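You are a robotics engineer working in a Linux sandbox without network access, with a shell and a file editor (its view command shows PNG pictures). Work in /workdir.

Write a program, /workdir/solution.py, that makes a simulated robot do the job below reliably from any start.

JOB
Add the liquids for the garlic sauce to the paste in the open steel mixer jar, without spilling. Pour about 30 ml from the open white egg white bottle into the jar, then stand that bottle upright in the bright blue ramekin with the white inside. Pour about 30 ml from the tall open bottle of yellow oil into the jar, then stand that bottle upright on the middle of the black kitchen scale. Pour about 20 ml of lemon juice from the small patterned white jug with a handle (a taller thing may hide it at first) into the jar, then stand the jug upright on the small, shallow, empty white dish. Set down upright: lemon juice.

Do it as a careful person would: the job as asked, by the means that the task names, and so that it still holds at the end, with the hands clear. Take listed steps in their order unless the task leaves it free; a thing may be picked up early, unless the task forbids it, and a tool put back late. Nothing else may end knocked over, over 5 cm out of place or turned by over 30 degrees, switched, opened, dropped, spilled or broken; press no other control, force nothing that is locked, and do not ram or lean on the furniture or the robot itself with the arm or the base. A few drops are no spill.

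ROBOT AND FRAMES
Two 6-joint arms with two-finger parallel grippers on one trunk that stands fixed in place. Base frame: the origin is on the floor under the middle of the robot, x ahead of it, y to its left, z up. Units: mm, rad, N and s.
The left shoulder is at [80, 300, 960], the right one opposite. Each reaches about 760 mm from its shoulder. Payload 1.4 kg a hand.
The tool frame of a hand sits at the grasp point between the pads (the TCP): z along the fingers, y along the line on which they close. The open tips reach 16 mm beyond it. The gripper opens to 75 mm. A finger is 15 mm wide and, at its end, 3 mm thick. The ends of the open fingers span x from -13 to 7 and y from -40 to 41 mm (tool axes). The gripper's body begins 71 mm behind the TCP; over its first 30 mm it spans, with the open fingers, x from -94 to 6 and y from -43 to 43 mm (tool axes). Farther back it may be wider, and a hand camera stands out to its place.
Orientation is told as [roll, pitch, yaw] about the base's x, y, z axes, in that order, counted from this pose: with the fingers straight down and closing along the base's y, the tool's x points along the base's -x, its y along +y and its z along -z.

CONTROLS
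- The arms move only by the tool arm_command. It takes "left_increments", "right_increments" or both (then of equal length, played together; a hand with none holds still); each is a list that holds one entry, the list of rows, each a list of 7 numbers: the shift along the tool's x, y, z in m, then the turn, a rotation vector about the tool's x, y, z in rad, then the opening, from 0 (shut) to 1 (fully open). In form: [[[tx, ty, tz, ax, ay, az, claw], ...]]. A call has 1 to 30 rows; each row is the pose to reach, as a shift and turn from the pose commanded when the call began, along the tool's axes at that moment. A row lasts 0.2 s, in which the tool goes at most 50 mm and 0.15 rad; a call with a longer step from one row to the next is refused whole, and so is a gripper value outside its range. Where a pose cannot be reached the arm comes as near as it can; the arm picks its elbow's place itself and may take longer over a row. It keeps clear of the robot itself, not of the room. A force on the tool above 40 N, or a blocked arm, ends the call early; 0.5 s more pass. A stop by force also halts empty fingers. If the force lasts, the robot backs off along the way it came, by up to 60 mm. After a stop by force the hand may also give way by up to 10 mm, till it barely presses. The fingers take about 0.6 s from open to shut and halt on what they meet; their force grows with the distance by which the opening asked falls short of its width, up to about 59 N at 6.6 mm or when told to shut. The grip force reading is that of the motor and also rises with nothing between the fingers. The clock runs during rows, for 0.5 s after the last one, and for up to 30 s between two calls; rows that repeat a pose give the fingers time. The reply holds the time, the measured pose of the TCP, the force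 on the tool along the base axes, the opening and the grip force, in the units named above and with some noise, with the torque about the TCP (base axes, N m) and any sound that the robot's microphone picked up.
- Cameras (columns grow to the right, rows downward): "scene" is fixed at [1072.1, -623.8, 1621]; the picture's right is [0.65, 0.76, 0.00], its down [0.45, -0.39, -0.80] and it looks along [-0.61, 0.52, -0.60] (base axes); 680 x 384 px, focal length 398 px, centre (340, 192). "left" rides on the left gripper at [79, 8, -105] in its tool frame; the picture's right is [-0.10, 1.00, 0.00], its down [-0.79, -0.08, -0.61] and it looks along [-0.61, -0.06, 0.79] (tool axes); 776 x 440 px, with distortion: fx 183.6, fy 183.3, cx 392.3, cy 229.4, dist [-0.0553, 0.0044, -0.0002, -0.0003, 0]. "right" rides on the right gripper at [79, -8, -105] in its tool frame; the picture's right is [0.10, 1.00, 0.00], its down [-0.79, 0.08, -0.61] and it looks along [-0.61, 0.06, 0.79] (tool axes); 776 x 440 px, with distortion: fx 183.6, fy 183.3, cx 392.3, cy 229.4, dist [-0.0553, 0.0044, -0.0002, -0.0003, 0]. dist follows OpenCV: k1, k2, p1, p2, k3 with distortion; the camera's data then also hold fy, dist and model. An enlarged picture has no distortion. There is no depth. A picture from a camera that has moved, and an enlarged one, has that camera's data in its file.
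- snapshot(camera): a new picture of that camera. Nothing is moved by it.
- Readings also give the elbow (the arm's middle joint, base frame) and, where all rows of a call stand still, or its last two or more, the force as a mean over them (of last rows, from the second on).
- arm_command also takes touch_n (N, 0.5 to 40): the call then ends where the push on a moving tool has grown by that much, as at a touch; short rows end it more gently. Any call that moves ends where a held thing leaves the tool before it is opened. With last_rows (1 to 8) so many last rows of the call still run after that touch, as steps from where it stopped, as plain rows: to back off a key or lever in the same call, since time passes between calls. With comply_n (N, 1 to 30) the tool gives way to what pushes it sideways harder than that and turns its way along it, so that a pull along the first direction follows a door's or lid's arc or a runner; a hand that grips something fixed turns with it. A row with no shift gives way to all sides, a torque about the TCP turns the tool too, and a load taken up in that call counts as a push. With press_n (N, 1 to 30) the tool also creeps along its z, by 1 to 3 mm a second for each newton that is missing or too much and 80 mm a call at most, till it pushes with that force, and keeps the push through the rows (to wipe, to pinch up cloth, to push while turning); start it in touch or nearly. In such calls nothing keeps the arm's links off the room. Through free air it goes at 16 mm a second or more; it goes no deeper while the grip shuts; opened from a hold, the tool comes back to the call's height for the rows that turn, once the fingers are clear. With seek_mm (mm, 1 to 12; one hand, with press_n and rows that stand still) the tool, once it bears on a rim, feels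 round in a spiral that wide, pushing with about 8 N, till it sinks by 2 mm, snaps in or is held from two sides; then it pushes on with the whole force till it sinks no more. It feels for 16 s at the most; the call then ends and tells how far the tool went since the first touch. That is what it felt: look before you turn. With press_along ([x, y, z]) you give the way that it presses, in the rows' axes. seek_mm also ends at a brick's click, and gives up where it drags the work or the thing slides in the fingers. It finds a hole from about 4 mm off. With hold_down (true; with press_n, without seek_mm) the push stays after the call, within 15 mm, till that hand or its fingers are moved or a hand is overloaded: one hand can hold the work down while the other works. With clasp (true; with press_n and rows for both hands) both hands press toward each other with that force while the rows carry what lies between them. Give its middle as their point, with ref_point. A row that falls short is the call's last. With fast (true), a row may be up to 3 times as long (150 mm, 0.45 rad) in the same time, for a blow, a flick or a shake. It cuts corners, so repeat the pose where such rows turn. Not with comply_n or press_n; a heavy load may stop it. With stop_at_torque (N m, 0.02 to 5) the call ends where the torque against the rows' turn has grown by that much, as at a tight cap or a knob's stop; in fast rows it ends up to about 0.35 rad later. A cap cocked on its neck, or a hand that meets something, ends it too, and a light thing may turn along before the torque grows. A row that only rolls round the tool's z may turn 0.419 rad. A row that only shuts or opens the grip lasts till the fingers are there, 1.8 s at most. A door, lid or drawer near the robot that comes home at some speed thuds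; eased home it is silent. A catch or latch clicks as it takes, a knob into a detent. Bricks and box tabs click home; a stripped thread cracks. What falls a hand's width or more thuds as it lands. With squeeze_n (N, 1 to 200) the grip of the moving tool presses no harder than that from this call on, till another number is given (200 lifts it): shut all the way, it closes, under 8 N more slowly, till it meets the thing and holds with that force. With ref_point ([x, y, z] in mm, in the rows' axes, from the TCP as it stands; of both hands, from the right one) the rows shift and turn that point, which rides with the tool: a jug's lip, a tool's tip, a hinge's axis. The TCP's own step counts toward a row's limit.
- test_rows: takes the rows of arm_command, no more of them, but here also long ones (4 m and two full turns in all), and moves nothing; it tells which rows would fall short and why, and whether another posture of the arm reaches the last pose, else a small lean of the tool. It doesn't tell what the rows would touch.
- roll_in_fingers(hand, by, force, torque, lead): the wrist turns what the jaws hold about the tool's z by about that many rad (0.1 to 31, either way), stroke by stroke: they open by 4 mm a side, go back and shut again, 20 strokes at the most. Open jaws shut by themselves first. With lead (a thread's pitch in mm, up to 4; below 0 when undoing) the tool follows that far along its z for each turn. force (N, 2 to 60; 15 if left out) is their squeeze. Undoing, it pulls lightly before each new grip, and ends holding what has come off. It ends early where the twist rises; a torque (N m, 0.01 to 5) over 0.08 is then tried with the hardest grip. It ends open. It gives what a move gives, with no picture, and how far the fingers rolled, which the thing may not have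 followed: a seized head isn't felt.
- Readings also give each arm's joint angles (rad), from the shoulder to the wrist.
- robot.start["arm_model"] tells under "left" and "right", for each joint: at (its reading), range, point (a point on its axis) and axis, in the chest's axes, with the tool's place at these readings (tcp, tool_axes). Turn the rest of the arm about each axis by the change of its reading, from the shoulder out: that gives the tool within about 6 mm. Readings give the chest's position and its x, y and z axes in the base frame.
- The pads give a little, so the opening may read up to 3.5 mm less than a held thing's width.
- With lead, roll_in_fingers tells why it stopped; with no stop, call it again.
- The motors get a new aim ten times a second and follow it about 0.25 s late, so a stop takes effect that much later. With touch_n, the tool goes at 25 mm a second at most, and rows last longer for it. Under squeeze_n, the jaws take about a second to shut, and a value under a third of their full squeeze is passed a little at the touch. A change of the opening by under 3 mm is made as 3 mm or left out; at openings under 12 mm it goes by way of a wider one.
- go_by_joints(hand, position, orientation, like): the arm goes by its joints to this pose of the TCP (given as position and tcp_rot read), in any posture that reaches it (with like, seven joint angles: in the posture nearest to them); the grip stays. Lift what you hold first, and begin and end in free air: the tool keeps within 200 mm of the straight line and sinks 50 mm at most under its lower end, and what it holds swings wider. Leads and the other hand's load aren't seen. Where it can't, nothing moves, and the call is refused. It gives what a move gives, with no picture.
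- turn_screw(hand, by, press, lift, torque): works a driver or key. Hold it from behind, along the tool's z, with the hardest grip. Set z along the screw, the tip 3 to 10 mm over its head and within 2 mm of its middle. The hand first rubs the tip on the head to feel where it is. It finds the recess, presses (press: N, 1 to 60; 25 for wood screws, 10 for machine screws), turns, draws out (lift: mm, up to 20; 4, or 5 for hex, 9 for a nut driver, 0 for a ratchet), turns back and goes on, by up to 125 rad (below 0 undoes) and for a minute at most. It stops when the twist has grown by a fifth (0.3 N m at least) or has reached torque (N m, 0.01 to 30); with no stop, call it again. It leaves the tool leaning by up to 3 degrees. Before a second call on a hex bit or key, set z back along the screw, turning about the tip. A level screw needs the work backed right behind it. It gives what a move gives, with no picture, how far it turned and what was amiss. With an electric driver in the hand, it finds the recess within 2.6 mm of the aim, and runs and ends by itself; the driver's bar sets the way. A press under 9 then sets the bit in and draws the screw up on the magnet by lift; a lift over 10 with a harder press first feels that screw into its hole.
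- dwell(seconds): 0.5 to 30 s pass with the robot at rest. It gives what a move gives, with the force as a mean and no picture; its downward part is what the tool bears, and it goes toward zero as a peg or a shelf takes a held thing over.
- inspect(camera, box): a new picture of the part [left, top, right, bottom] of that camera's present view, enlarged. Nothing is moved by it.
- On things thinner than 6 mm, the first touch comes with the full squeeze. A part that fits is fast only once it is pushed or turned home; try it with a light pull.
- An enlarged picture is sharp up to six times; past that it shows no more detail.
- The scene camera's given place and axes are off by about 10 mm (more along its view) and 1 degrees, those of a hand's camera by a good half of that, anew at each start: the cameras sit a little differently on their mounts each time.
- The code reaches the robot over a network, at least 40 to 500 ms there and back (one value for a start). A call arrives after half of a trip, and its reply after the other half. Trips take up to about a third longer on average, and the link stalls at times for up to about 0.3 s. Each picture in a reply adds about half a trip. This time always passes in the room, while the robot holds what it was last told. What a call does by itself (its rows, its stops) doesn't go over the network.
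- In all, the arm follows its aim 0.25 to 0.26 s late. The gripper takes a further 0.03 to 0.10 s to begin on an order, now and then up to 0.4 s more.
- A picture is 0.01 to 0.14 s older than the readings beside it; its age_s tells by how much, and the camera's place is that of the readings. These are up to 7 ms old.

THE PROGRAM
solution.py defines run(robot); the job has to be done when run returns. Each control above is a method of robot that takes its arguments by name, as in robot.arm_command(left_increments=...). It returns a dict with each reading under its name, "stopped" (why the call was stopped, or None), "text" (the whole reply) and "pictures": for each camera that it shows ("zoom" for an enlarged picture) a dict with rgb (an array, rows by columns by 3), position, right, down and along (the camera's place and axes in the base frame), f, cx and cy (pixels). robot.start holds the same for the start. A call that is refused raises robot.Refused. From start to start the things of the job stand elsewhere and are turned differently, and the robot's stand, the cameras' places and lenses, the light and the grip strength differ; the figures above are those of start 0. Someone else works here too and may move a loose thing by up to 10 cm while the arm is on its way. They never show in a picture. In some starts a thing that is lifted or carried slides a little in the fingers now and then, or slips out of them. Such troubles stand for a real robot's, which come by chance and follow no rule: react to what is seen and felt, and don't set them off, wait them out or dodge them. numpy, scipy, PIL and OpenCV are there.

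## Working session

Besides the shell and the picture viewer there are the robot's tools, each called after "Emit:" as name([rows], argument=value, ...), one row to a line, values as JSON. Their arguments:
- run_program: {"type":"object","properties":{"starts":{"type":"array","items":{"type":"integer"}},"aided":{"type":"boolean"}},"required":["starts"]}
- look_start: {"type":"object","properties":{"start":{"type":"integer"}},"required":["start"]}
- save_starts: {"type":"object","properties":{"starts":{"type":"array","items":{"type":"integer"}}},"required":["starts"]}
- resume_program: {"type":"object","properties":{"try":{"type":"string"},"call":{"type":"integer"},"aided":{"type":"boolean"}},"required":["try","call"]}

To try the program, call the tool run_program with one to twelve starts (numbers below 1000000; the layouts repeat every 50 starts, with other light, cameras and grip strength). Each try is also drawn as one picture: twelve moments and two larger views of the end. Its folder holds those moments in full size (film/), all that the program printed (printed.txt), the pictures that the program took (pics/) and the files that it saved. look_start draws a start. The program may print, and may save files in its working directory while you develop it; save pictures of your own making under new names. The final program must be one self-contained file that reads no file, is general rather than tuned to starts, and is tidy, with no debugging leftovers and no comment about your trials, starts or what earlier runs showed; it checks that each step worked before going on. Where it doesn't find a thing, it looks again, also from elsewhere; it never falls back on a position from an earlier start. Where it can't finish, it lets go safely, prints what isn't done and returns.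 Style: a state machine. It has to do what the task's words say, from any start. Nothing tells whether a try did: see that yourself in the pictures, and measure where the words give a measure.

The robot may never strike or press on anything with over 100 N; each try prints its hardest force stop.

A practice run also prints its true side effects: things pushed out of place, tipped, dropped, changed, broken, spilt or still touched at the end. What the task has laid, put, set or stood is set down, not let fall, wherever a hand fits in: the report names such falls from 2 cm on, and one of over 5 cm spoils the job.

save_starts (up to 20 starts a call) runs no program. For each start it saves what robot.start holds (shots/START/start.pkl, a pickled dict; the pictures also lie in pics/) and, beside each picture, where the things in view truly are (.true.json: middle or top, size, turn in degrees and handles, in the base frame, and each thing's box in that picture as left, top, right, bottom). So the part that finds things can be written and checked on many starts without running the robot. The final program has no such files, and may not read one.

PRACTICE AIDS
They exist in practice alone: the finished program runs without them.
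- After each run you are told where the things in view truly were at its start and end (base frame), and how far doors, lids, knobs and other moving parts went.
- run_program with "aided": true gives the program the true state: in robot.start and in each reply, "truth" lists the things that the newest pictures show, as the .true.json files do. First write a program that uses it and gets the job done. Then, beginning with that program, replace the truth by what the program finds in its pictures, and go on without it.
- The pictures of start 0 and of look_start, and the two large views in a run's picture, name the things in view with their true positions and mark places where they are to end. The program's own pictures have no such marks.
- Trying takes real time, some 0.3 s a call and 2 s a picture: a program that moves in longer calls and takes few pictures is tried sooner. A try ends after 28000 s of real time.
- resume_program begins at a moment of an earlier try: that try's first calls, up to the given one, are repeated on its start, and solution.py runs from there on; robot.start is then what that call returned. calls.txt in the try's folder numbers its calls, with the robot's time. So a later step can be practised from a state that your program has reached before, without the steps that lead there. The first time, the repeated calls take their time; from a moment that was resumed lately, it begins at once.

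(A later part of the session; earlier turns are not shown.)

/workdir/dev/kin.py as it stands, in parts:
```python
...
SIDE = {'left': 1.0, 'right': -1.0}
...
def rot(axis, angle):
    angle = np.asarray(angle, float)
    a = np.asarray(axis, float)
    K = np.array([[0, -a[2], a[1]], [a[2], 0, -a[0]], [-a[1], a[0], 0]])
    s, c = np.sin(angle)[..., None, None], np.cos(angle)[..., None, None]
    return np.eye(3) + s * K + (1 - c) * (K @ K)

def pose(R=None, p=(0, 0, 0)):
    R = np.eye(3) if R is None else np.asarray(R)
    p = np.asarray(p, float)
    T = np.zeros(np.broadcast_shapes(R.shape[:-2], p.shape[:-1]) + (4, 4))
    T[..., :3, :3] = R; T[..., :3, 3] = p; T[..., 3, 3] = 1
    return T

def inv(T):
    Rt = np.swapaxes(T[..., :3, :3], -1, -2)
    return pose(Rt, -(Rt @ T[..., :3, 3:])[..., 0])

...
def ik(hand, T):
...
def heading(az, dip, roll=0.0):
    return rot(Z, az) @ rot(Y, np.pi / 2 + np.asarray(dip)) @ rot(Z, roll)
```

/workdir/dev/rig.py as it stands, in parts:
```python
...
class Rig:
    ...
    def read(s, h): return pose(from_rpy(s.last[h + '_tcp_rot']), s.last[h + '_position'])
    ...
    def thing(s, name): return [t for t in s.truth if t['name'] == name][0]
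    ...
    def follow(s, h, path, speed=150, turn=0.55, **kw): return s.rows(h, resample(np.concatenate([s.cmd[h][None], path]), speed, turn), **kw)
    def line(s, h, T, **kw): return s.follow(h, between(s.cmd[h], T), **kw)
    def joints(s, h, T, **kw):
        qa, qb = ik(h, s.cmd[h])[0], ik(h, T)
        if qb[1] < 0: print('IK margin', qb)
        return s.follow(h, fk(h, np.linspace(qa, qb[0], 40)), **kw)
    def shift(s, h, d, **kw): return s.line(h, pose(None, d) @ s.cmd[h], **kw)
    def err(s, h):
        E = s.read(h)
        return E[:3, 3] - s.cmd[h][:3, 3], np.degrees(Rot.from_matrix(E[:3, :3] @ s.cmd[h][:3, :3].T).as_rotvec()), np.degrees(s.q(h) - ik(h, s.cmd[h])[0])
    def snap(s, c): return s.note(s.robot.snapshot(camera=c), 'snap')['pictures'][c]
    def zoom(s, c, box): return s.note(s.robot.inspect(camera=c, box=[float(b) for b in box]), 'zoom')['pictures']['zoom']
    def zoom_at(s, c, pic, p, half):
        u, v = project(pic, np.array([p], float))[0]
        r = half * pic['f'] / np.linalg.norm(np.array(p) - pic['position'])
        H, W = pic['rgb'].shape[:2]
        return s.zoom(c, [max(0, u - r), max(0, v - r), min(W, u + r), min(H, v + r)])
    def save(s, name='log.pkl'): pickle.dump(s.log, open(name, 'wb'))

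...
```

Emit:
run_program(starts=[0], aided=true)

```text
start 0: the program ran to its end; ended at 18 s after 13 calls; force stops 0; side effects: none; picture: runs/004_start0/film.png
truly, at the start (base frame, mm): egg white bottle middle [506.0, 76.0, 969.0], turned -94.0 degrees; steel mixer jar middle [654.0, -20.0, 986.0], turned -180.0 degrees; ramekin middle [509.0, 238.0, 923.0], turned 171.0 degrees; oil bottle middle [620.0, -162.0, 1009.0], turned 151.0 degrees; kitchen scale pan top [598.0, -350.0, 918.0], turned -90.0 degrees; lemon juice jug middle [730.0, -225.0, 940.0], turned -90.0 degrees; dip dish middle [494.0, -175.0, 913.0], turned -171.0 degrees; kitchen scale tare button middle [494.0, -405.0, 919.0], slid to -0.0 (shut 0.0, open 2.0); kitchen scale middle [580.0, -350.0, 909.0], turned -90.0 degrees; egg white bottle cap middle [550.0, 350.0, 908.0], turned -90.0 degrees; lid clip middle [510.0, 591.0, 918.0], turned to 0.0 degrees (shut 0.0, open 95.0); top drawer middle [689.0, -58.0, 779.0], slid to 0.0 (shut 0.0, open 475.0); lid clip middle [636.0, 534.0, 918.0], turned to 0.0 degrees (shut 0.0, open 95.0); salt pot middle [750.0, -515.0, 920.0], turned -90.0 degrees; domed lid middle [590.0, 600.0, 950.0], turned -90.0 degrees; small feed cap middle [590.0, 600.0, 1004.0], turned -90.0 degrees
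truly, at the end (base frame, mm): egg white bottle middle [506.0, 76.0, 969.0], turned -94.0 degrees; steel mixer jar middle [654.0, -20.0, 986.0], turned -180.0 degrees; ramekin middle [509.0, 238.0, 923.0], turned 171.0 degrees; oil bottle middle [620.0, -162.0, 1009.0], turned 151.0 degrees; kitchen scale pan top [598.0, -350.0, 918.0], turned -90.0 degrees; lemon juice jug middle [730.0, -225.0, 940.0], turned -90.0 degrees; dip dish middle [494.0, -175.0, 913.0], turned -171.0 degrees; kitchen scale tare button middle [494.0, -405.0, 919.0], slid to -0.0 (shut 0.0, open 2.0); kitchen scale middle [580.0, -350.0, 909.0], turned -90.0 degrees; egg white bottle cap middle [550.0, 350.0, 908.0], turned -90.0 degrees; speed dial middle [762.0, 103.0, 970.0], turned to 0.0 degrees (shut 0.0, open 120.0); salt pot middle [750.0, -515.0, 920.0], turned -90.0 degrees; overload reset button middle [795.0, 89.0, 1032.0], slid to -0.0 (shut 0.0, open 3.0); top drawer middle [689.0, -58.0, 779.0], slid to 0.0 (shut 0.0, open 475.0)
truly, parts that move: kitchen scale tare button slides from 0 (shut) to 2 (open) mm: -0 at the start, -0 to -0 on the way, -0 at the end; lid clip turns from 0 (shut) to 95 (open) degrees: 0 at the start, 0 to 0 on the way, 0 at the end; top drawer slides from 0 (shut) to 475 (open) mm: 0 at the start, 0 to 0 on the way, 0 at the end; lid clip turns from 0 (shut) to 95 (open) degrees: 0 at the start, 0 to 0 on the way, 0 at the end; speed dial turns from 0 (shut) to 120 (open) degrees: 0 at the start, 0 to 0 on the way, 0 at the end; overload reset button slides from 0 (shut) to 3 (open) mm: -0 at the start, -0 to -0 on the way, -0 at the end
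46946048736572
right (array([  6.2,  -0.3, -73.6]), array([-0.117, -2.635, -0.118]), array([ -0.061, -15.231,  43.109, -30.546,   0.014,   0.054])) 5.911391973495483
t: 4.0
left_position: [304.0, 299.2, 1032.5]
left_tcp_rot: [0.007, 0.0, -0.01]
left_ft_force: [-2.3, -0.1, -2.4]
left_torque: [-0.01, -0.05, -0.01]
left_gripper_width: 75.0
left_finger_force: 0.2
left_joint angles: [0.009, 0.079, 0.0, 1.534, 1.529, 1.578, -0.002]
left_elbow: [101.0, 299.9, 1223.2]
right_position: [405.3, -303.4, 1011.8]
right_tcp_rot: [-0.007, -0.054, -0.002]
right_ft_force: [-3.6, -0.2, -4.0]
right_torque: [0.01, -0.31, -0.01]
right_gripper_width: 75.0
right_finger_force: 0.1
right_joint angles: [-0.007, 0.429, 0.0, 1.164, 1.494, 1.576, -0.005]
right_elbow: [190.1, -300.8, 1200.0]
right hand out of reach, approached as far as the arm can: row 7 (row 7: joint 4 at its end (1 is at the shoulder); short by 30.0 mm and 0.0 rad)
right joints allow a turn about the tool's z of: [2.094, -2.094]
chest position: [0.1, 0.1, 959.9]
chest axes: [[1.0, 0.0, 0.0], [0.0, 1.0, 0.0], [0.0, 0.0, 1.0]]
dict_keys(['stopped', 'text', 't', 'left_position', 'left_tcp_rot', 'left_ft_force', 'left_torque', 'left_gripper_width', 'left_finger_force', 'left_joint angles', 'left_elbow', 'right_position', 'right_tcp_rot', 'right_ft_force', 'right_torque', 'right_gripper_width', 'right_finger_force', 'right_joint angles', 'right_elbow', 'right hand out of reach, approached as far as the arm can', "right joints allow a turn about the tool's z of", 'chest position', 'chest axes', 'truth', 'pictures']) dict_keys([])
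(array([  0.3,   2. , -74. ]), array([ 0.2  ,  0.385, -0.035]), array([  0.42 ,  -4.563,  20.766, -15.896,   0.538,   0.211])) 10.602404594421387
IK margin (array([ 0.508,  0.673,  0.24 ,  1.81 ,  1.246, -0.623]), np.float64(-1.0048807502498927))
(array([  0.193,   3.043, -50.04 ]), array([ 0.089, -0.445,  0.717]), array([ -0.222, -18.961,  45.825, -27.513,   0.399,   0.379])) 17.22168803215027
IK margin (array([ 0.346,  0.915,  0.24 ,  2.332,  1.623, -0.145]), np.float64(-2.3526813372218123))
(array([ 31.832, -78.985, -25.147]), array([-24.951, -20.972, -21.227]), array([  5.884, -26.912,  44.966, -46.121, -13.188, -16.813])) 24.570648908615112
IK margin (array([ 0.132,  0.93 ,  0.24 ,  2.316,  1.628, -0.158]), np.float64(-2.5167756412627247))
(array([ 42.085, -15.475, -67.528]), array([  5.985, -19.312,  -6.842]), array([ -5.576, -24.381,  52.013, -47.407,  -4.464,   0.559])) 30.939635515213013
```

```bash
cd /workdir; cat > dev/mont.py <<'EOF'
import sys, glob, numpy as np, cv2
def mont(files, cols=2, out='pics/a.png', scale=1.0, crop=None, label=True):
    ims=[cv2.imread(f) if isinstance(f,str) else f for f in files]
    if crop: ims=[i[crop[1]:crop[3],crop[0]:crop[2]] for i in ims]
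    if scale!=1: ims=[cv2.resize(i,None,fx=scale,fy=scale,interpolation=cv2.INTER_AREA if scale<1 else cv2.INTER_CUBIC) for i in ims]
    H=max(i.shape[0] for i in ims); W=max(i.shape[1] for i in ims)
    rows=(len(ims)+cols-1)//cols
    M=np.zeros((rows*H,cols*W,3),np.uint8)
    for k,i in enumerate(ims):
        y,x=k//cols*H,k%cols*W
        M[y:y+i.shape[0],x:x+i.shape[1]]=i
        if label and isinstance(files[k],str): cv2.putText(M,files[k].split('/')[-1][:-4][:9],(x+2,y+12),0,0.4,(0,255,255),1)
    cv2.imwrite(out,M)
if __name__=='__main__':
    run=sorted(glob.glob(f'runs/{sys.argv[1]}*'))[-1]
    ids=[]
    for a in sys.argv[2].split(','):
        if '-' in a:
            p=a.split('-'); ids+=range(int(p[0]),int(p[1])+1,int(p[2]) if len(p)>2 else 1)
        else: ids.append(int(a))
    files=[f for i in ids for f in sorted(glob.glob(f'{run}/pics/{i:03d}_*.png'))]
    mont(files,int(sys.argv[3]) if len(sys.argv)>3 else 2,scale=float(sys.argv[4]) if len(sys.argv)>4 else 1,crop=eval(sys.argv[5]) if len(sys.argv)>5 else None)
EOF
head -3 runs/004*/printed.txt; ls runs/004* runs/004*/pics | grep -v json; cat runs/004*/calls.txt;  python3 dev/mont.py 004 1-7
```

```text
/workdir/runs/004_start0
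left (array([ -1.3,  -0.9, -52.4]), array([-0.001, -0.115, -0.057]), array([  0.226,  -4.184,  17.232, -13.137,   0.011,   0.111])) 3.1046946048736572
right (array([  6.2,  -0.3, -73.6]), array([-0.117, -2.635, -0.118]), array([ -0.061, -15.231,  43.109, -30.546,   0.014,   0.054])) 5.911391973495483
runs/004_start0:
calls.txt
film
film.png
log.pkl
pics
printed.txt
solution.py

runs/004_start0/pics:
000_left.png
000_right.png
000_scene.png
005_zoom.png
007_left.png
008_right.png
009_scene.png
011_left.png
014_right.png
015_scene.png
1 2.0 s arm_command
2 4.0 s arm_command
3 7.6 s arm_command
4 7.7 s inspect
5 11.3 s arm_command
6 11.4 s snapshot
7 11.5 s snapshot
8 11.7 s snapshot
9 13.7 s arm_command
10 13.8 s snapshot
11 17.2 s arm_command
12 17.3 s snapshot
13 17.5 s snapshot
```

View /workdir/pics/a.png

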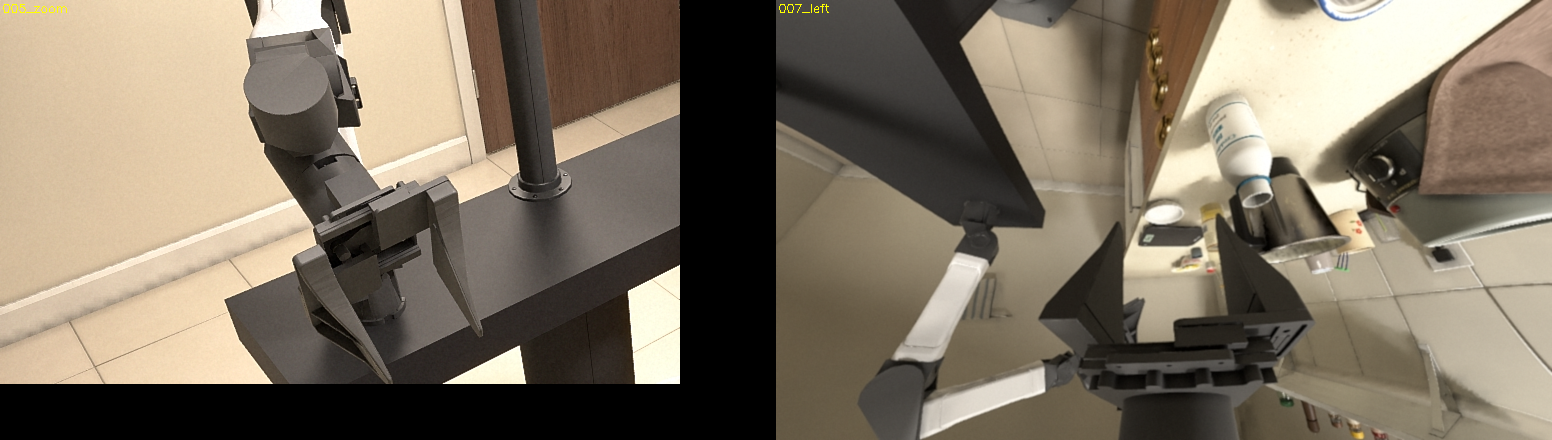

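```bash
cd /workdir; python3 dev/mont.py 004 8-15
```

```text
(no output)
```

View /workdir/pics/a.png

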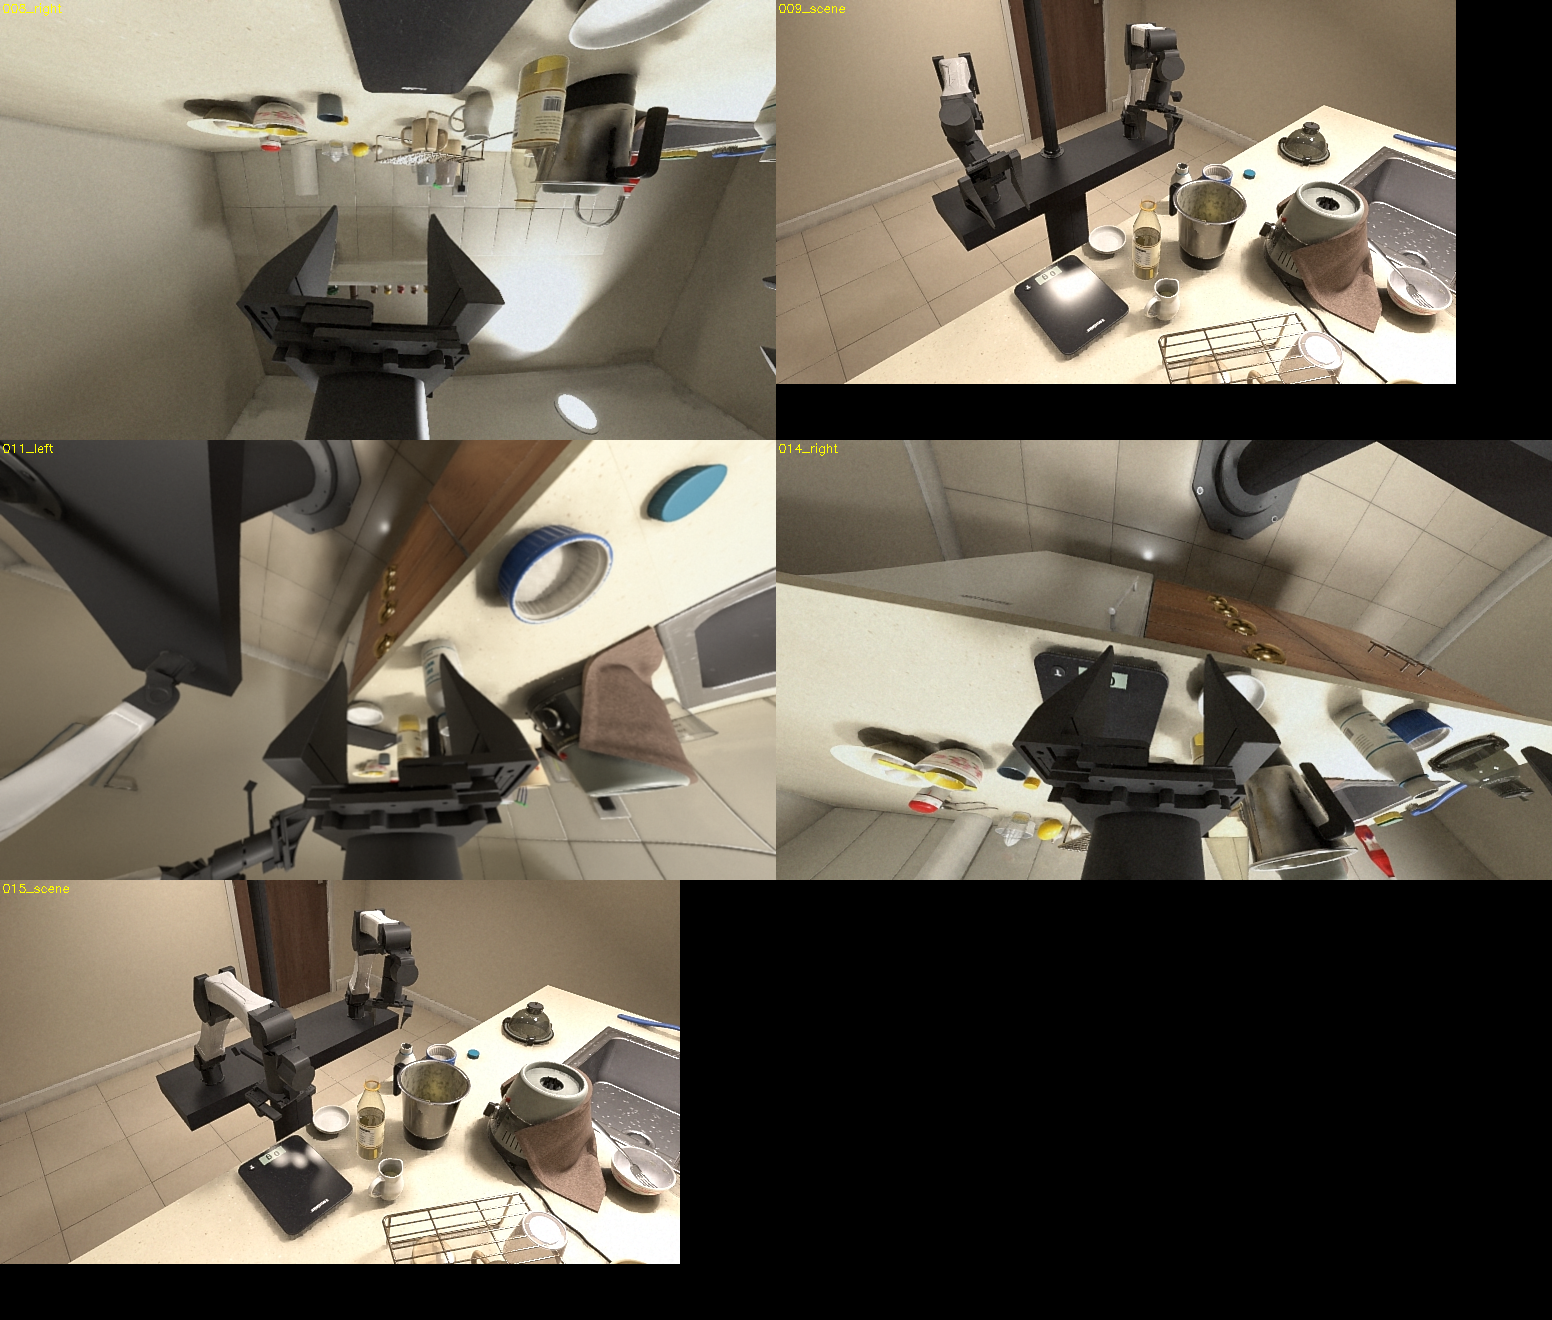

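```bash
cd /workdir; cat > solution.py <<'EOF'
import sys, os, time; sys.path.insert(0, '/workdir/dev')
from rig import *
D=np.radians
def settle(g,h,T,n=2):
    for i in range(n):
        E=g.read(h); d=T[:3,3]-E[:3,3]; dR=T[:3,:3]@E[:3,:3].T
        g.line(h,pose(dR@g.cmd[h][:3,:3],g.cmd[h][:3,3]+d))
        print('   settle',g.read(h)[:3,3]-T[:3,3],np.degrees(Rot.from_matrix(g.read(h)[:3,:3]@T[:3,:3].T).as_rotvec()))
def run(robot):
    g = Rig(robot); sc = robot.start['pictures']['scene']
    for h in SIDE:
        T=g.cmd[h]; g.line(h, pose(heading(0,D(70)),[T[0,3],T[1,3],1040])); print(h, g.err(h))
    oil = np.array(g.thing('oil bottle')['centre']); egg = np.array(g.thing('egg white bottle')['centre'])
    jug = np.array(g.thing('lemon juice jug')['centre']); jar = np.array(g.thing('steel mixer jar')['centre'])
    G={'right':pose(heading(D(25),D(20)),[oil[0],oil[1],1000]),'left':pose(heading(D(-35),D(25)),[egg[0],egg[1],960])}
    for h in ('right','left'):
        P=G[h]@pose(None,[0,0,-110])
        g.joints(h,P); print(h,g.err(h)); settle(g,h,P)
        p=g.snap(h)
        if h=='right':
            g.zoom_at(h,p,oil,130); g.zoom_at(h,p,jug,60); g.zoom_at(h,p,jar,110)
            g.zoom(h,[300,170,470,300])
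        else:
            g.zoom_at(h,p,egg,90); g.zoom(h,[300,170,490,300])
    for h in ('right','left'):
        P=G[h]@pose(None,[0,0,-50])
        g.line(h,g.cmd[h]@pose(None,[0,0,60])); settle(g,h,P,1)
        p=g.snap(h)
    g.zoom('scene',[230,100,500,300])
    g.save()
EOF
```

```text
(no output)
```

Emit:
run_program(starts=[0], aided=true)

```text
start 0: the program ran to its end; ended at 22 s after 23 calls; force stops 0; side effects: none; picture: runs/005_start0/film.png
truly, at the start (base frame, mm): egg white bottle middle [506.0, 76.0, 969.0], turned -94.0 degrees; steel mixer jar middle [654.0, -20.0, 986.0], turned -180.0 degrees; ramekin middle [509.0, 238.0, 923.0], turned 171.0 degrees; oil bottle middle [620.0, -162.0, 1009.0], turned 151.0 degrees; kitchen scale pan top [598.0, -350.0, 918.0], turned -90.0 degrees; lemon juice jug middle [730.0, -225.0, 940.0], turned -90.0 degrees; dip dish middle [494.0, -175.0, 913.0], turned -171.0 degrees; kitchen scale tare button middle [494.0, -405.0, 919.0], slid to -0.0 (shut 0.0, open 2.0); kitchen scale middle [580.0, -350.0, 909.0], turned -90.0 degrees; egg white bottle cap middle [550.0, 350.0, 908.0], turned -90.0 degrees; lid clip middle [510.0, 591.0, 918.0], turned to 0.0 degrees (shut 0.0, open 95.0); top drawer middle [689.0, -58.0, 779.0], slid to 0.0 (shut 0.0, open 475.0); lid clip middle [636.0, 534.0, 918.0], turned to 0.0 degrees (shut 0.0, open 95.0); salt pot middle [750.0, -515.0, 920.0], turned -90.0 degrees; domed lid middle [590.0, 600.0, 950.0], turned -90.0 degrees; small feed cap middle [590.0, 600.0, 1004.0], turned -90.0 degrees
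truly, at the end (base frame, mm): egg white bottle middle [506.0, 76.0, 969.0], turned -94.0 degrees; steel mixer jar middle [654.0, -20.0, 986.0], turned -180.0 degrees; ramekin middle [509.0, 238.0, 923.0], turned 171.0 degrees; oil bottle middle [620.0, -162.0, 1009.0], turned 151.0 degrees; kitchen scale pan top [598.0, -350.0, 918.0], turned -90.0 degrees; lemon juice jug middle [730.0, -225.0, 940.0], turned -90.0 degrees; dip dish middle [494.0, -175.0, 913.0], turned -171.0 degrees; kitchen scale middle [580.0, -350.0, 909.0], turned -90.0 degrees; kitchen scale tare button middle [494.0, -405.0, 919.0], slid to -0.0 (shut 0.0, open 2.0); egg white bottle cap middle [550.0, 350.0, 908.0], turned -90.0 degrees; top drawer middle [689.0, -58.0, 779.0], slid to 0.0 (shut 0.0, open 475.0); speed dial middle [762.0, 103.0, 970.0], turned to 0.0 degrees (shut 0.0, open 120.0); overload reset button middle [795.0, 89.0, 1032.0], slid to -0.0 (shut 0.0, open 3.0); floral mug middle [911.0, -305.0, 940.0], turned -70.0 degrees; salt pot middle [750.0, -515.0, 920.0], turned -90.0 degrees; mixer grinder middle [850.0, 150.0, 998.0], turned -90.0 degrees
truly, parts that move: kitchen scale tare button slides from 0 (shut) to 2 (open) mm: -0 at the start, -0 to -0 on the way, -0 at the end; lid clip turns from 0 (shut) to 95 (open) degrees: 0 at the start, 0 to 0 on the way, 0 at the end; top drawer slides from 0 (shut) to 475 (open) mm: 0 at the start, 0 to 0 on the way, 0 at the end; lid clip turns from 0 (shut) to 95 (open) degrees: 0 at the start, 0 to 0 on the way, 0 at the end; lid clip turns from 0 (shut) to 95 (open) degrees: 0 at the start, 0 to 0 on the way, 0 at the end; speed dial turns from 0 (shut) to 120 (open) degrees: 0 at the start, 0 to 0 on the way, 0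 at the end; overload reset button slides from 0 (shut) to 3 (open) mm: -0 at the start, -0 to -0 on the way, -0 at the end; drive coupler turns from 0 (shut) to 360 (open) degrees: -0 at the start, -0 to -0 on the way, -0 at the end
left (array([-0.3, -1. , -3.4]), array([ 0.163,  0.691, -0.114]), array([ 0.311,  0.459,  0.325, -0.07 ,  0.192,  0.138]))
right (array([-0.9,  0.4, -4.3]), array([ 0.001,  0.691, -0.229]), array([ 0.148,  0.315,  0.559, -0.16 ,  0.085,  0.229]))
right (array([ 1.482, -1.516, -3.722]), array([ 0.106,  0.784, -0.552]), array([-0.053,  0.626, -0.287,  0.315,  0.443,  0.36 ]))
   settle [-0.218  0.484  0.478] [ 0.15  -0.137  0.196]
   settle [-0.618  0.284 -0.422] [-0.064 -0.047  0.167]
left (array([1.264, 1.718, 4.712]), array([-0.043, -0.357,  0.643]), array([-0.082, -0.3  , -0.561,  0.554,  0.564,  0.182]))
   settle [ 0.064 -0.382  0.912] [-0.097  0.03   0.071]
   settle [ 0.064 -1.082  0.112] [ 0.042 -0.067 -0.425]
   settle [-0.017 -0.243 -1.101] [-0.069 -0.176 -0.167]
   settle [ 1.92  -0.692  1.769] [-0.404 -0.454  0.065]
```

```bash
cd /workdir; python3 dev/mont.py 005 1-40
```

```text
(no output)
```

View /workdir/pics/a.png

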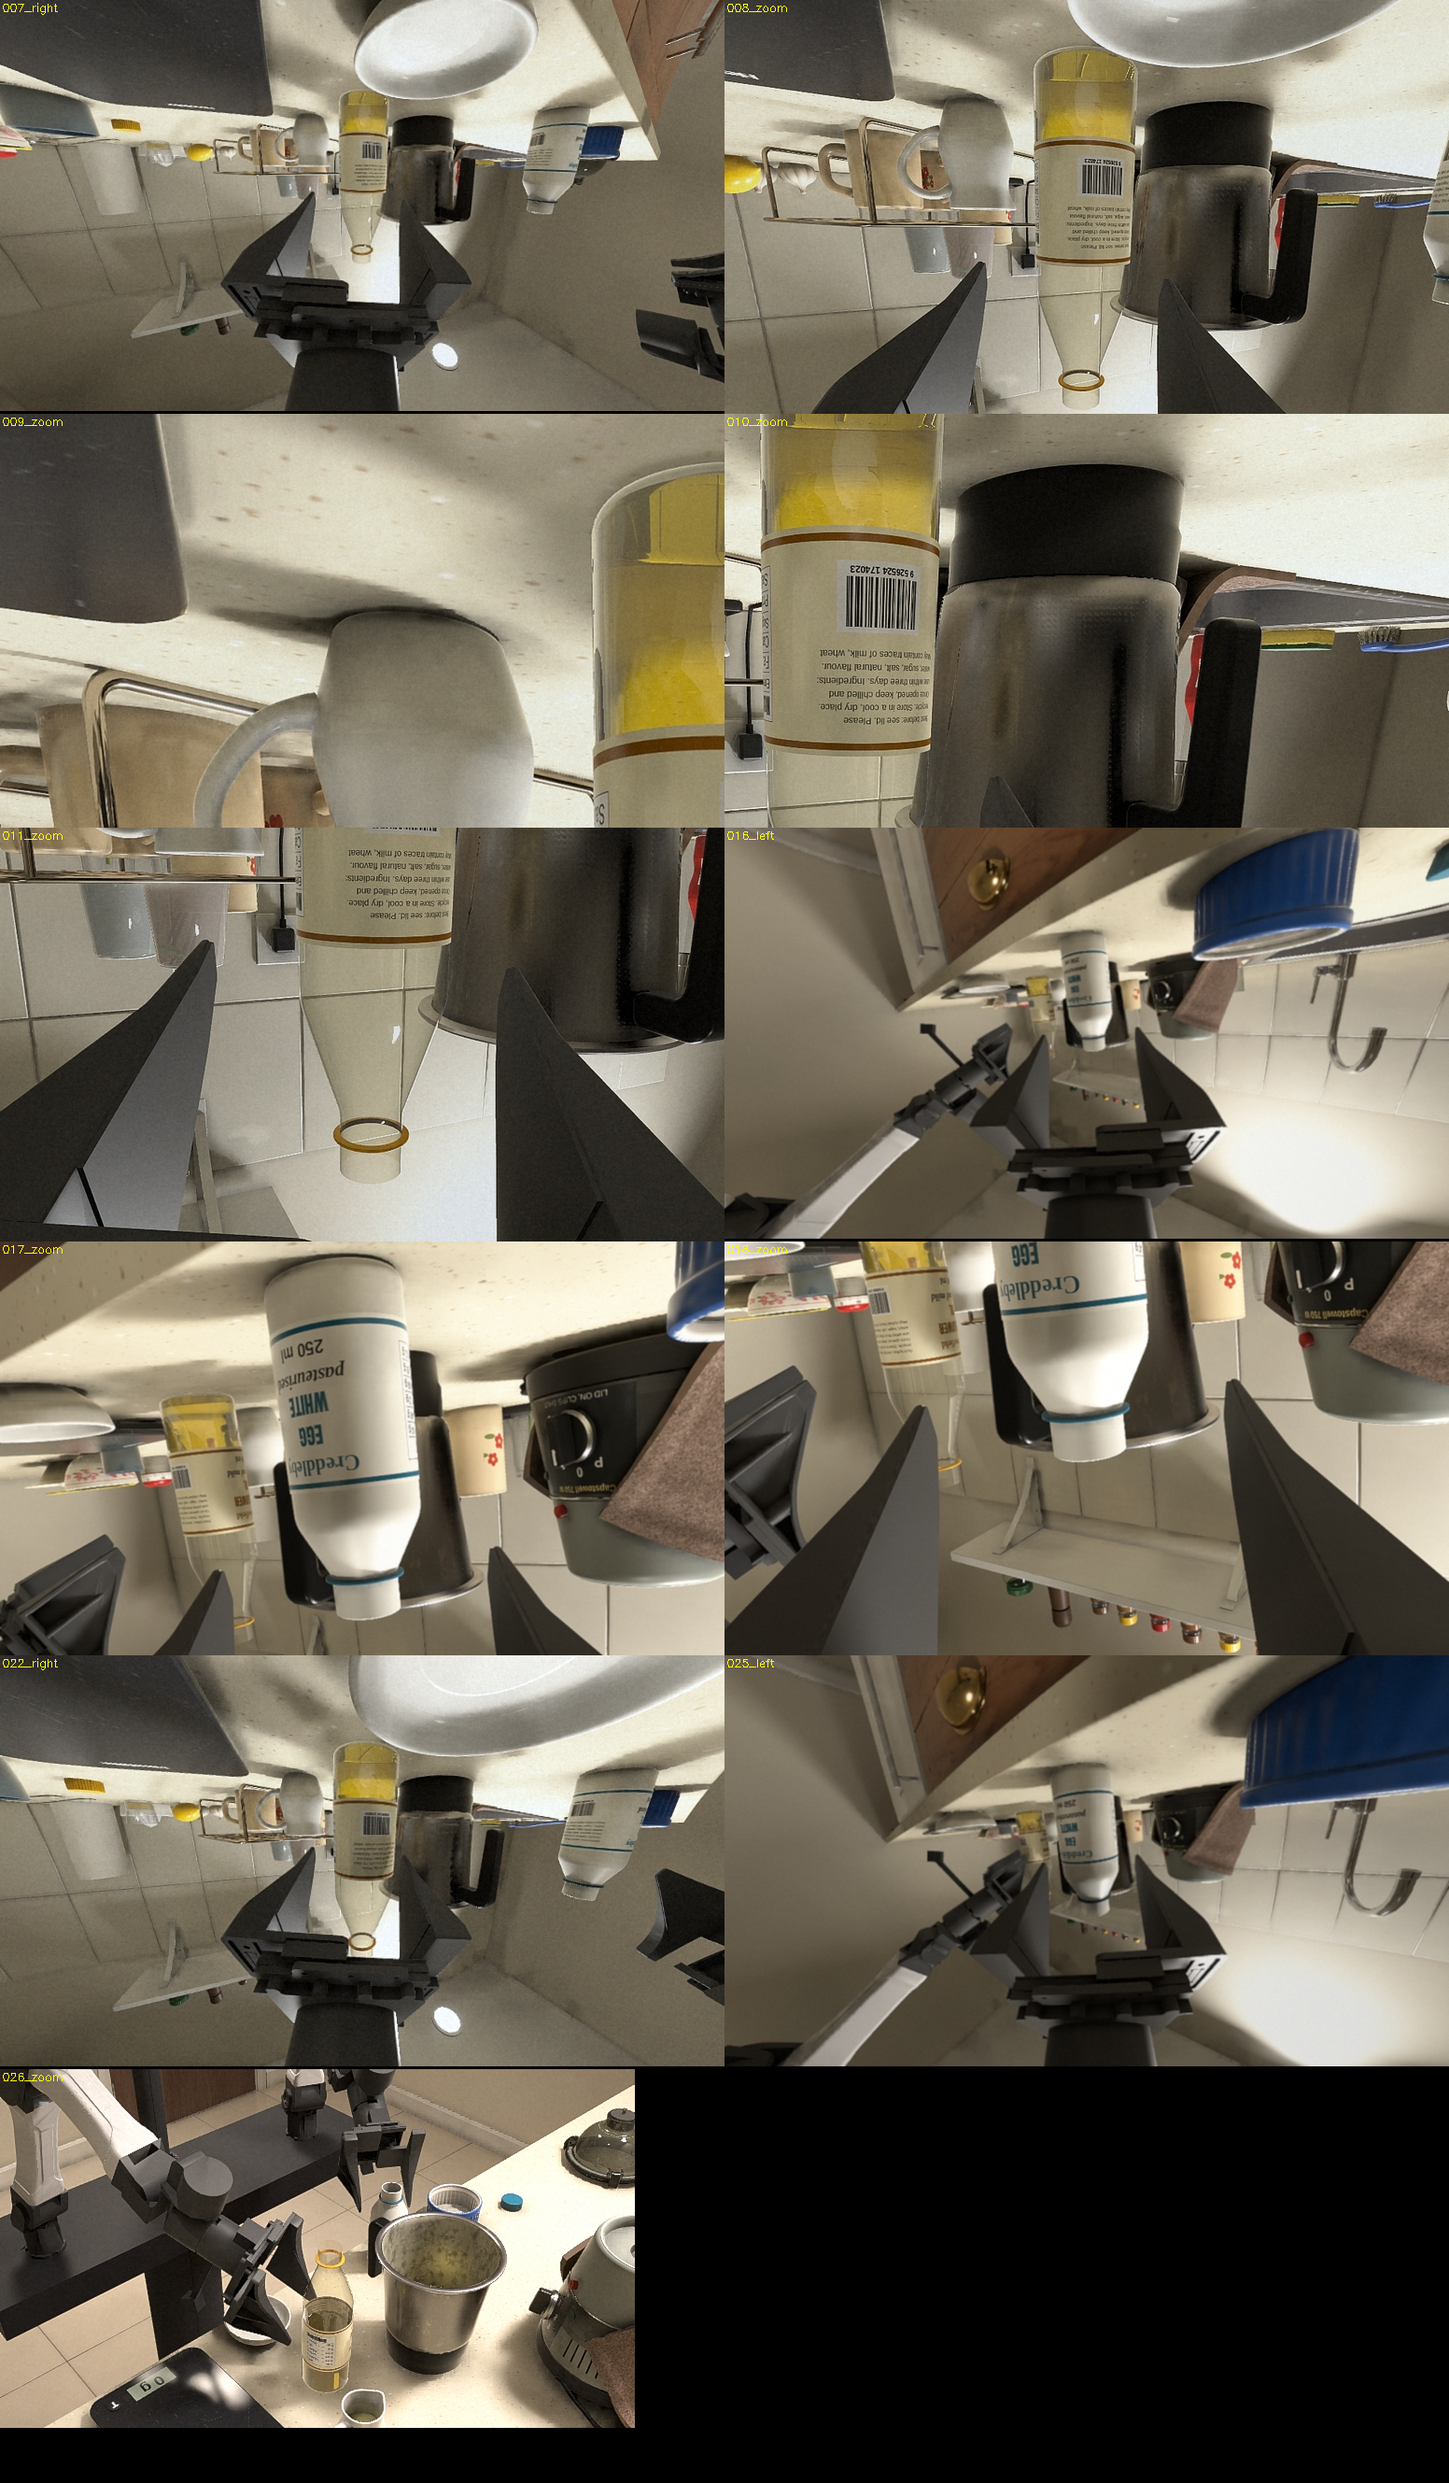

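```bash
cd /workdir; cat >> dev/rig.py <<'EOF'

D = np.radians
def settle(g, h, T, n=2, quiet=True):
    for i in range(n):
        E = g.read(h); d = T[:3, 3] - E[:3, 3]; dR = T[:3, :3] @ E[:3, :3].T
        g.line(h, pose(dR @ g.cmd[h][:3, :3], g.cmd[h][:3, 3] + d))
def hold(g, h, n=3, **kw): return g.rows(h, [g.cmd[h]] * n, **kw)
def tilted(G, lip, az, spin, tilt, H, r):
    """tool pose for a vessel (grasp G in its frame) tipped by tilt toward azimuth az; spin = azimuth of the lip in the vessel frame"""
    R = rot(Z, az) @ rot(Y, tilt) @ rot(Z, -spin)
    return pose(R, np.asarray(lip) - R @ np.array([r * np.cos(spin), r * np.sin(spin), H])) @ G
def cam_tool(h, at, target, down=0.0):
    d = np.asarray(target, float) - at
    R = heading(np.arctan2(d[1], d[0]), np.arctan2(-d[2], np.hypot(d[0], d[1])) + down)
    return pose(R, np.asarray(at) - R @ [79, 8 * SIDE[h], -105])
def show(g, name):
    t = [t for t in g.truth if t['name'] == name]
    return {k: t[0][k] for k in ('centre', 'tilt', 'yaw', 'foot_top_z', 'size')} if t else None
EOF
cat > solution.py <<'EOF'
import sys, os, time; sys.path.insert(0, '/workdir/dev')
from rig import *
def run(robot):
    g = Rig(robot); sc = robot.start['pictures']['scene']
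    for h in SIDE:
        T=g.cmd[h]; g.line(h, pose(heading(0,D(70)),[T[0,3],T[1,3],1040]))
    oil = np.array(g.thing('oil bottle')['centre']); jar=np.array([670,-20,1071.])
    h='right'
    GB=pose(heading(D(25),D(20)),[0,0,100]); G=pose(None,[oil[0],oil[1],900])@GB
    P=G@pose(None,[0,0,-110]); g.joints(h,P); settle(g,h,P,1)
    g.line(h,g.cmd[h]@pose(None,[0,0,110])); settle(g,h,G,1); g.snap(h)
    r=hold(g,h,6,grip=0.0); print(r['right_gripper_width'],r['right_finger_force'], r['right_ft_force'])
    g.snap(h); print(show(g,'oil bottle'))
    g.shift(h,[0,0,60]); g.snap(h); print(show(g,'oil bottle'), g.read(h)[:3,3], g.last['right_ft_force'])
    S=pose(rot(Z,D(-25)),[598,-350,918])@GB
    g.line(h,pose(None,[0,0,40])@S); settle(g,h,pose(None,[0,0,15])@S,1)
    for k in range(8):
        r=g.shift(h,[0,0,-5]); print(g.cmd[h][2,3], g.read(h)[2,3], r['right_ft_force'], r['right_torque'], show(g,'oil bottle'))
    hold(g,h,6,grip=1.0); g.zoom('scene',[235,250,355,360]); print(show(g,'oil bottle'))
    g.save()
EOF
```

```text
(no output)
```

Emit:
run_program(starts=[0], aided=true)

```text
start 0: the program ran to its end; ended at 30 s after 23 calls; force stops 0; side effects: none; picture: runs/006_start0/film.png
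truly, at the start (base frame, mm): egg white bottle middle [506.0, 76.0, 969.0], turned -94.0 degrees; steel mixer jar middle [654.0, -20.0, 986.0], turned -180.0 degrees; ramekin middle [509.0, 238.0, 923.0], turned 171.0 degrees; oil bottle middle [620.0, -162.0, 1009.0], turned 151.0 degrees; kitchen scale pan top [598.0, -350.0, 918.0], turned -90.0 degrees; lemon juice jug middle [730.0, -225.0, 940.0], turned -90.0 degrees; dip dish middle [494.0, -175.0, 913.0], turned -171.0 degrees; kitchen scale tare button middle [494.0, -405.0, 919.0], slid to -0.0 (shut 0.0, open 2.0); kitchen scale middle [580.0, -350.0, 909.0], turned -90.0 degrees; egg white bottle cap middle [550.0, 350.0, 908.0], turned -90.0 degrees; lid clip middle [510.0, 591.0, 918.0], turned to 0.0 degrees (shut 0.0, open 95.0); top drawer middle [689.0, -58.0, 779.0], slid to 0.0 (shut 0.0, open 475.0); lid clip middle [636.0, 534.0, 918.0], turned to 0.0 degrees (shut 0.0, open 95.0); salt pot middle [750.0, -515.0, 920.0], turned -90.0 degrees; domed lid middle [590.0, 600.0, 950.0], turned -90.0 degrees; small feed cap middle [590.0, 600.0, 1004.0], turned -90.0 degrees
truly, at the end (base frame, mm): egg white bottle middle [506.0, 76.0, 969.0], turned -94.0 degrees; steel mixer jar middle [654.0, -20.0, 986.0], turned -180.0 degrees; ramekin middle [509.0, 238.0, 923.0], turned 171.0 degrees; oil bottle middle [609.0, -346.0, 1027.0], turned 129.0 degrees; kitchen scale pan top [598.0, -350.0, 918.0], turned -90.0 degrees; lemon juice jug middle [730.0, -225.0, 940.0], turned -90.0 degrees; dip dish middle [494.0, -175.0, 913.0], turned -171.0 degrees; kitchen scale middle [580.0, -350.0, 909.0], turned -90.0 degrees; kitchen scale tare button middle [494.0, -405.0, 919.0], slid to -0.0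 (shut 0.0, open 2.0); salt pot middle [750.0, -515.0, 920.0], turned -90.0 degrees; egg white bottle cap middle [550.0, 350.0, 908.0], turned -90.0 degrees; floral mug middle [911.0, -305.0, 940.0], turned -70.0 degrees; oil bottle cap middle [870.0, -520.0, 908.0], turned -90.0 degrees; clean floral bowl middle [780.0, -640.0, 928.0], turned -90.0 degrees; yellow egg separator middle [770.0, -662.0, 944.0], turned -115.0 degrees; lid clip middle [510.0, 591.0, 918.0], turned to 0.0 degrees (shut 0.0, open 95.0)
truly, parts that move: kitchen scale tare button slides from 0 (shut) to 2 (open) mm: -0 at the start, -0 to -0 on the way, -0 at the end; lid clip turns from 0 (shut) to 95 (open) degrees: 0 at the start, 0 to 0 on the way, 0 at the end; top drawer slides from 0 (shut) to 475 (open) mm: 0 at the start, 0 to 0 on the way, 0 at the end; lid clip turns from 0 (shut) to 95 (open) degrees: 0 at the start, 0 to 0 on the way, 0 at the end; lid clip turns from 0 (shut) to 95 (open) degrees: 0 at the start, 0 to 0 on the way, 0 at the end; speed dial turns from 0 (shut) to 120 (open) degrees: 0 at the start, 0 to 0 on the way, 0 at the end; overload reset button slides from 0 (shut) to 3 (open) mm: -0 at the start, -0 to -0 on the way, -0 at the end; second drawer slides from 0 (shut) to 475 (open) mm: 0 at the start, 0 to 0 on the way, 0 at the end
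60.7 59.1 [-5.1, -1.5, 0.1]
{'centre': [622.0, -166.0, 1010.0], 'tilt': 2, 'yaw': 151.0, 'foot_top_z': [899.0, 1120.0], 'size': [62.0, 62.0, 218.0]}
{'centre': [619.0, -166.0, 1033.0], 'tilt': 6, 'yaw': 150.0, 'foot_top_z': [920.0, 1146.0], 'size': [62.0, 62.0, 218.0]} [ 617.6 -163.3 1025.8] [2.1, 0.1, -4.0]
1056.6000000000001 1028.8 [4.1, -0.3, -1.3] [-0.05, 0.01, -0.03] {'centre': [599.0, -349.0, 1035.0], 'tilt': 2, 'yaw': 128.0, 'foot_top_z': [924.0, 1145.0], 'size': [62.0, 62.0, 218.0]}
1051.6000000000001 1025.1 [3.1, 0.1, -0.7] [-0.02, 0.06, 0.02] {'centre': [598.0, -349.0, 1031.0], 'tilt': 2, 'yaw': 128.0, 'foot_top_z': [921.0, 1142.0], 'size': [62.0, 62.0, 218.0]}
1046.6 1023.9 [3.1, -0.1, -0.7] [-0.02, 0.04, 0.03] {'centre': [598.0, -349.0, 1030.0], 'tilt': 2, 'yaw': 128.0, 'foot_top_z': [919.0, 1141.0], 'size': [62.0, 62.0, 218.0]}
1041.6 1021.3 [2.2, -0.5, 0.6] [-0.02, 0.13, -0.02] {'centre': [598.0, -349.0, 1028.0], 'tilt': 2, 'yaw': 128.0, 'foot_top_z': [917.0, 1139.0], 'size': [62.0, 62.0, 218.0]}
1036.6 1021.7 [2.7, -0.1, 0.3] [-0.05, 0.12, -0.05] {'centre': [599.0, -349.0, 1028.0], 'tilt': 3, 'yaw': 128.0, 'foot_top_z': [917.0, 1139.0], 'size': [62.0, 62.0, 218.0]}
1031.6 1021.6 [-0.8, -0.6, 0.2] [-0.02, 0.19, 0.0] {'centre': [599.0, -349.0, 1028.0], 'tilt': 3, 'yaw': 128.0, 'foot_top_z': [917.0, 1139.0], 'size': [62.0, 62.0, 218.0]}
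1026.6 1021.5 [1.0, 0.2, 1.8] [-0.02, 0.19, -0.04] {'centre': [600.0, -349.0, 1028.0], 'tilt': 4, 'yaw': 128.0, 'foot_top_z': [917.0, 1139.0], 'size': [62.0, 62.0, 218.0]}
1021.5999999999999 1021.8 [3.7, 0.9, 1.8] [0.0, 0.25, -0.02] {'centre': [600.0, -349.0, 1028.0], 'tilt': 5, 'yaw': 128.0, 'foot_top_z': [917.0, 1140.0], 'size': [62.0, 62.0, 218.0]}
{'centre': [609.0, -346.0, 1027.0], 'tilt': 0, 'yaw': 129.0, 'foot_top_z': [918.0, 1136.0], 'size': [62.0, 62.0, 218.0]}
```

```bash
cd /workdir; cat > solution.py <<'EOF'
import sys, os, time; sys.path.insert(0, '/workdir/dev')
from rig import *
def run(robot):
    g = Rig(robot); sc = g.snap('scene')
    oil = np.array(g.thing('oil bottle')['centre']); jar=np.array([670,-20,1071.])
    h='right'
    g.zoom('scene',[235,250,355,360])
    L=cam_tool('left',np.array([450,130,1160.]),[670,-40,1110],D(5)); print(ik('left',L))
    g.joints('left',L)
    GB=pose(heading(D(0),D(20)),[0,0,100]); G=pose(None,[oil[0],oil[1],918])@GB
    settle(g,h,G,2)
    r=hold(g,h,6,grip=0.0); print(r['right_gripper_width'],r['right_finger_force'], r['right_ft_force'])
    g.shift(h,[0,0,80]); print(show(g,'oil bottle'))
    lip=[665,-45,1125]
    T=lambda t: tilted(GB,np.array(lip)+[0,-(max(0,70-t))*3,max(0,85-t)*1.2],D(90),D(90),D(t),218,13)
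    print([ik(h,T(t)) for t in (0,30,60,90,100)])
    g.line(h,T(0)); settle(g,h,T(0),1)
    off=g.cmd[h]@inv(g.read(h))
    dp=g.cmd[h][:3,3]-g.read(h)[:3,3]; dR=g.cmd[h][:3,:3]@g.read(h)[:3,:3].T
    C=lambda t: pose(dR@T(t)[:3,:3],T(t)[:3,3]+dp)
    g.follow(h,[C(t) for t in np.linspace(0,65,20)],turn=0.3); settle(g,h,T(65),1)
    dp=g.cmd[h][:3,3]-T(65)[:3,3]; dR=g.cmd[h][:3,:3]@T(65)[:3,:3].T
    pl=g.snap('left'); print(show(g,'oil bottle')); g.snap('right')
    for t in (70,74,78,80,82,84):
        g.line(h,C(t),turn=0.1)
        B=g.read(h)@inv(GB)
        g.zoom_at('left',pl,[665,-70,1110],110); print(t,g.last['t'],np.degrees(np.arccos(B[2,2])).round(2),show(g,'oil bottle'),(B@[0,13,218,1]))
    g.zoom_at('scene',sc,[665,-100,1110],150)
    g.line(h,C(65))
    g.save()
EOF
```

```text
(no output)
```

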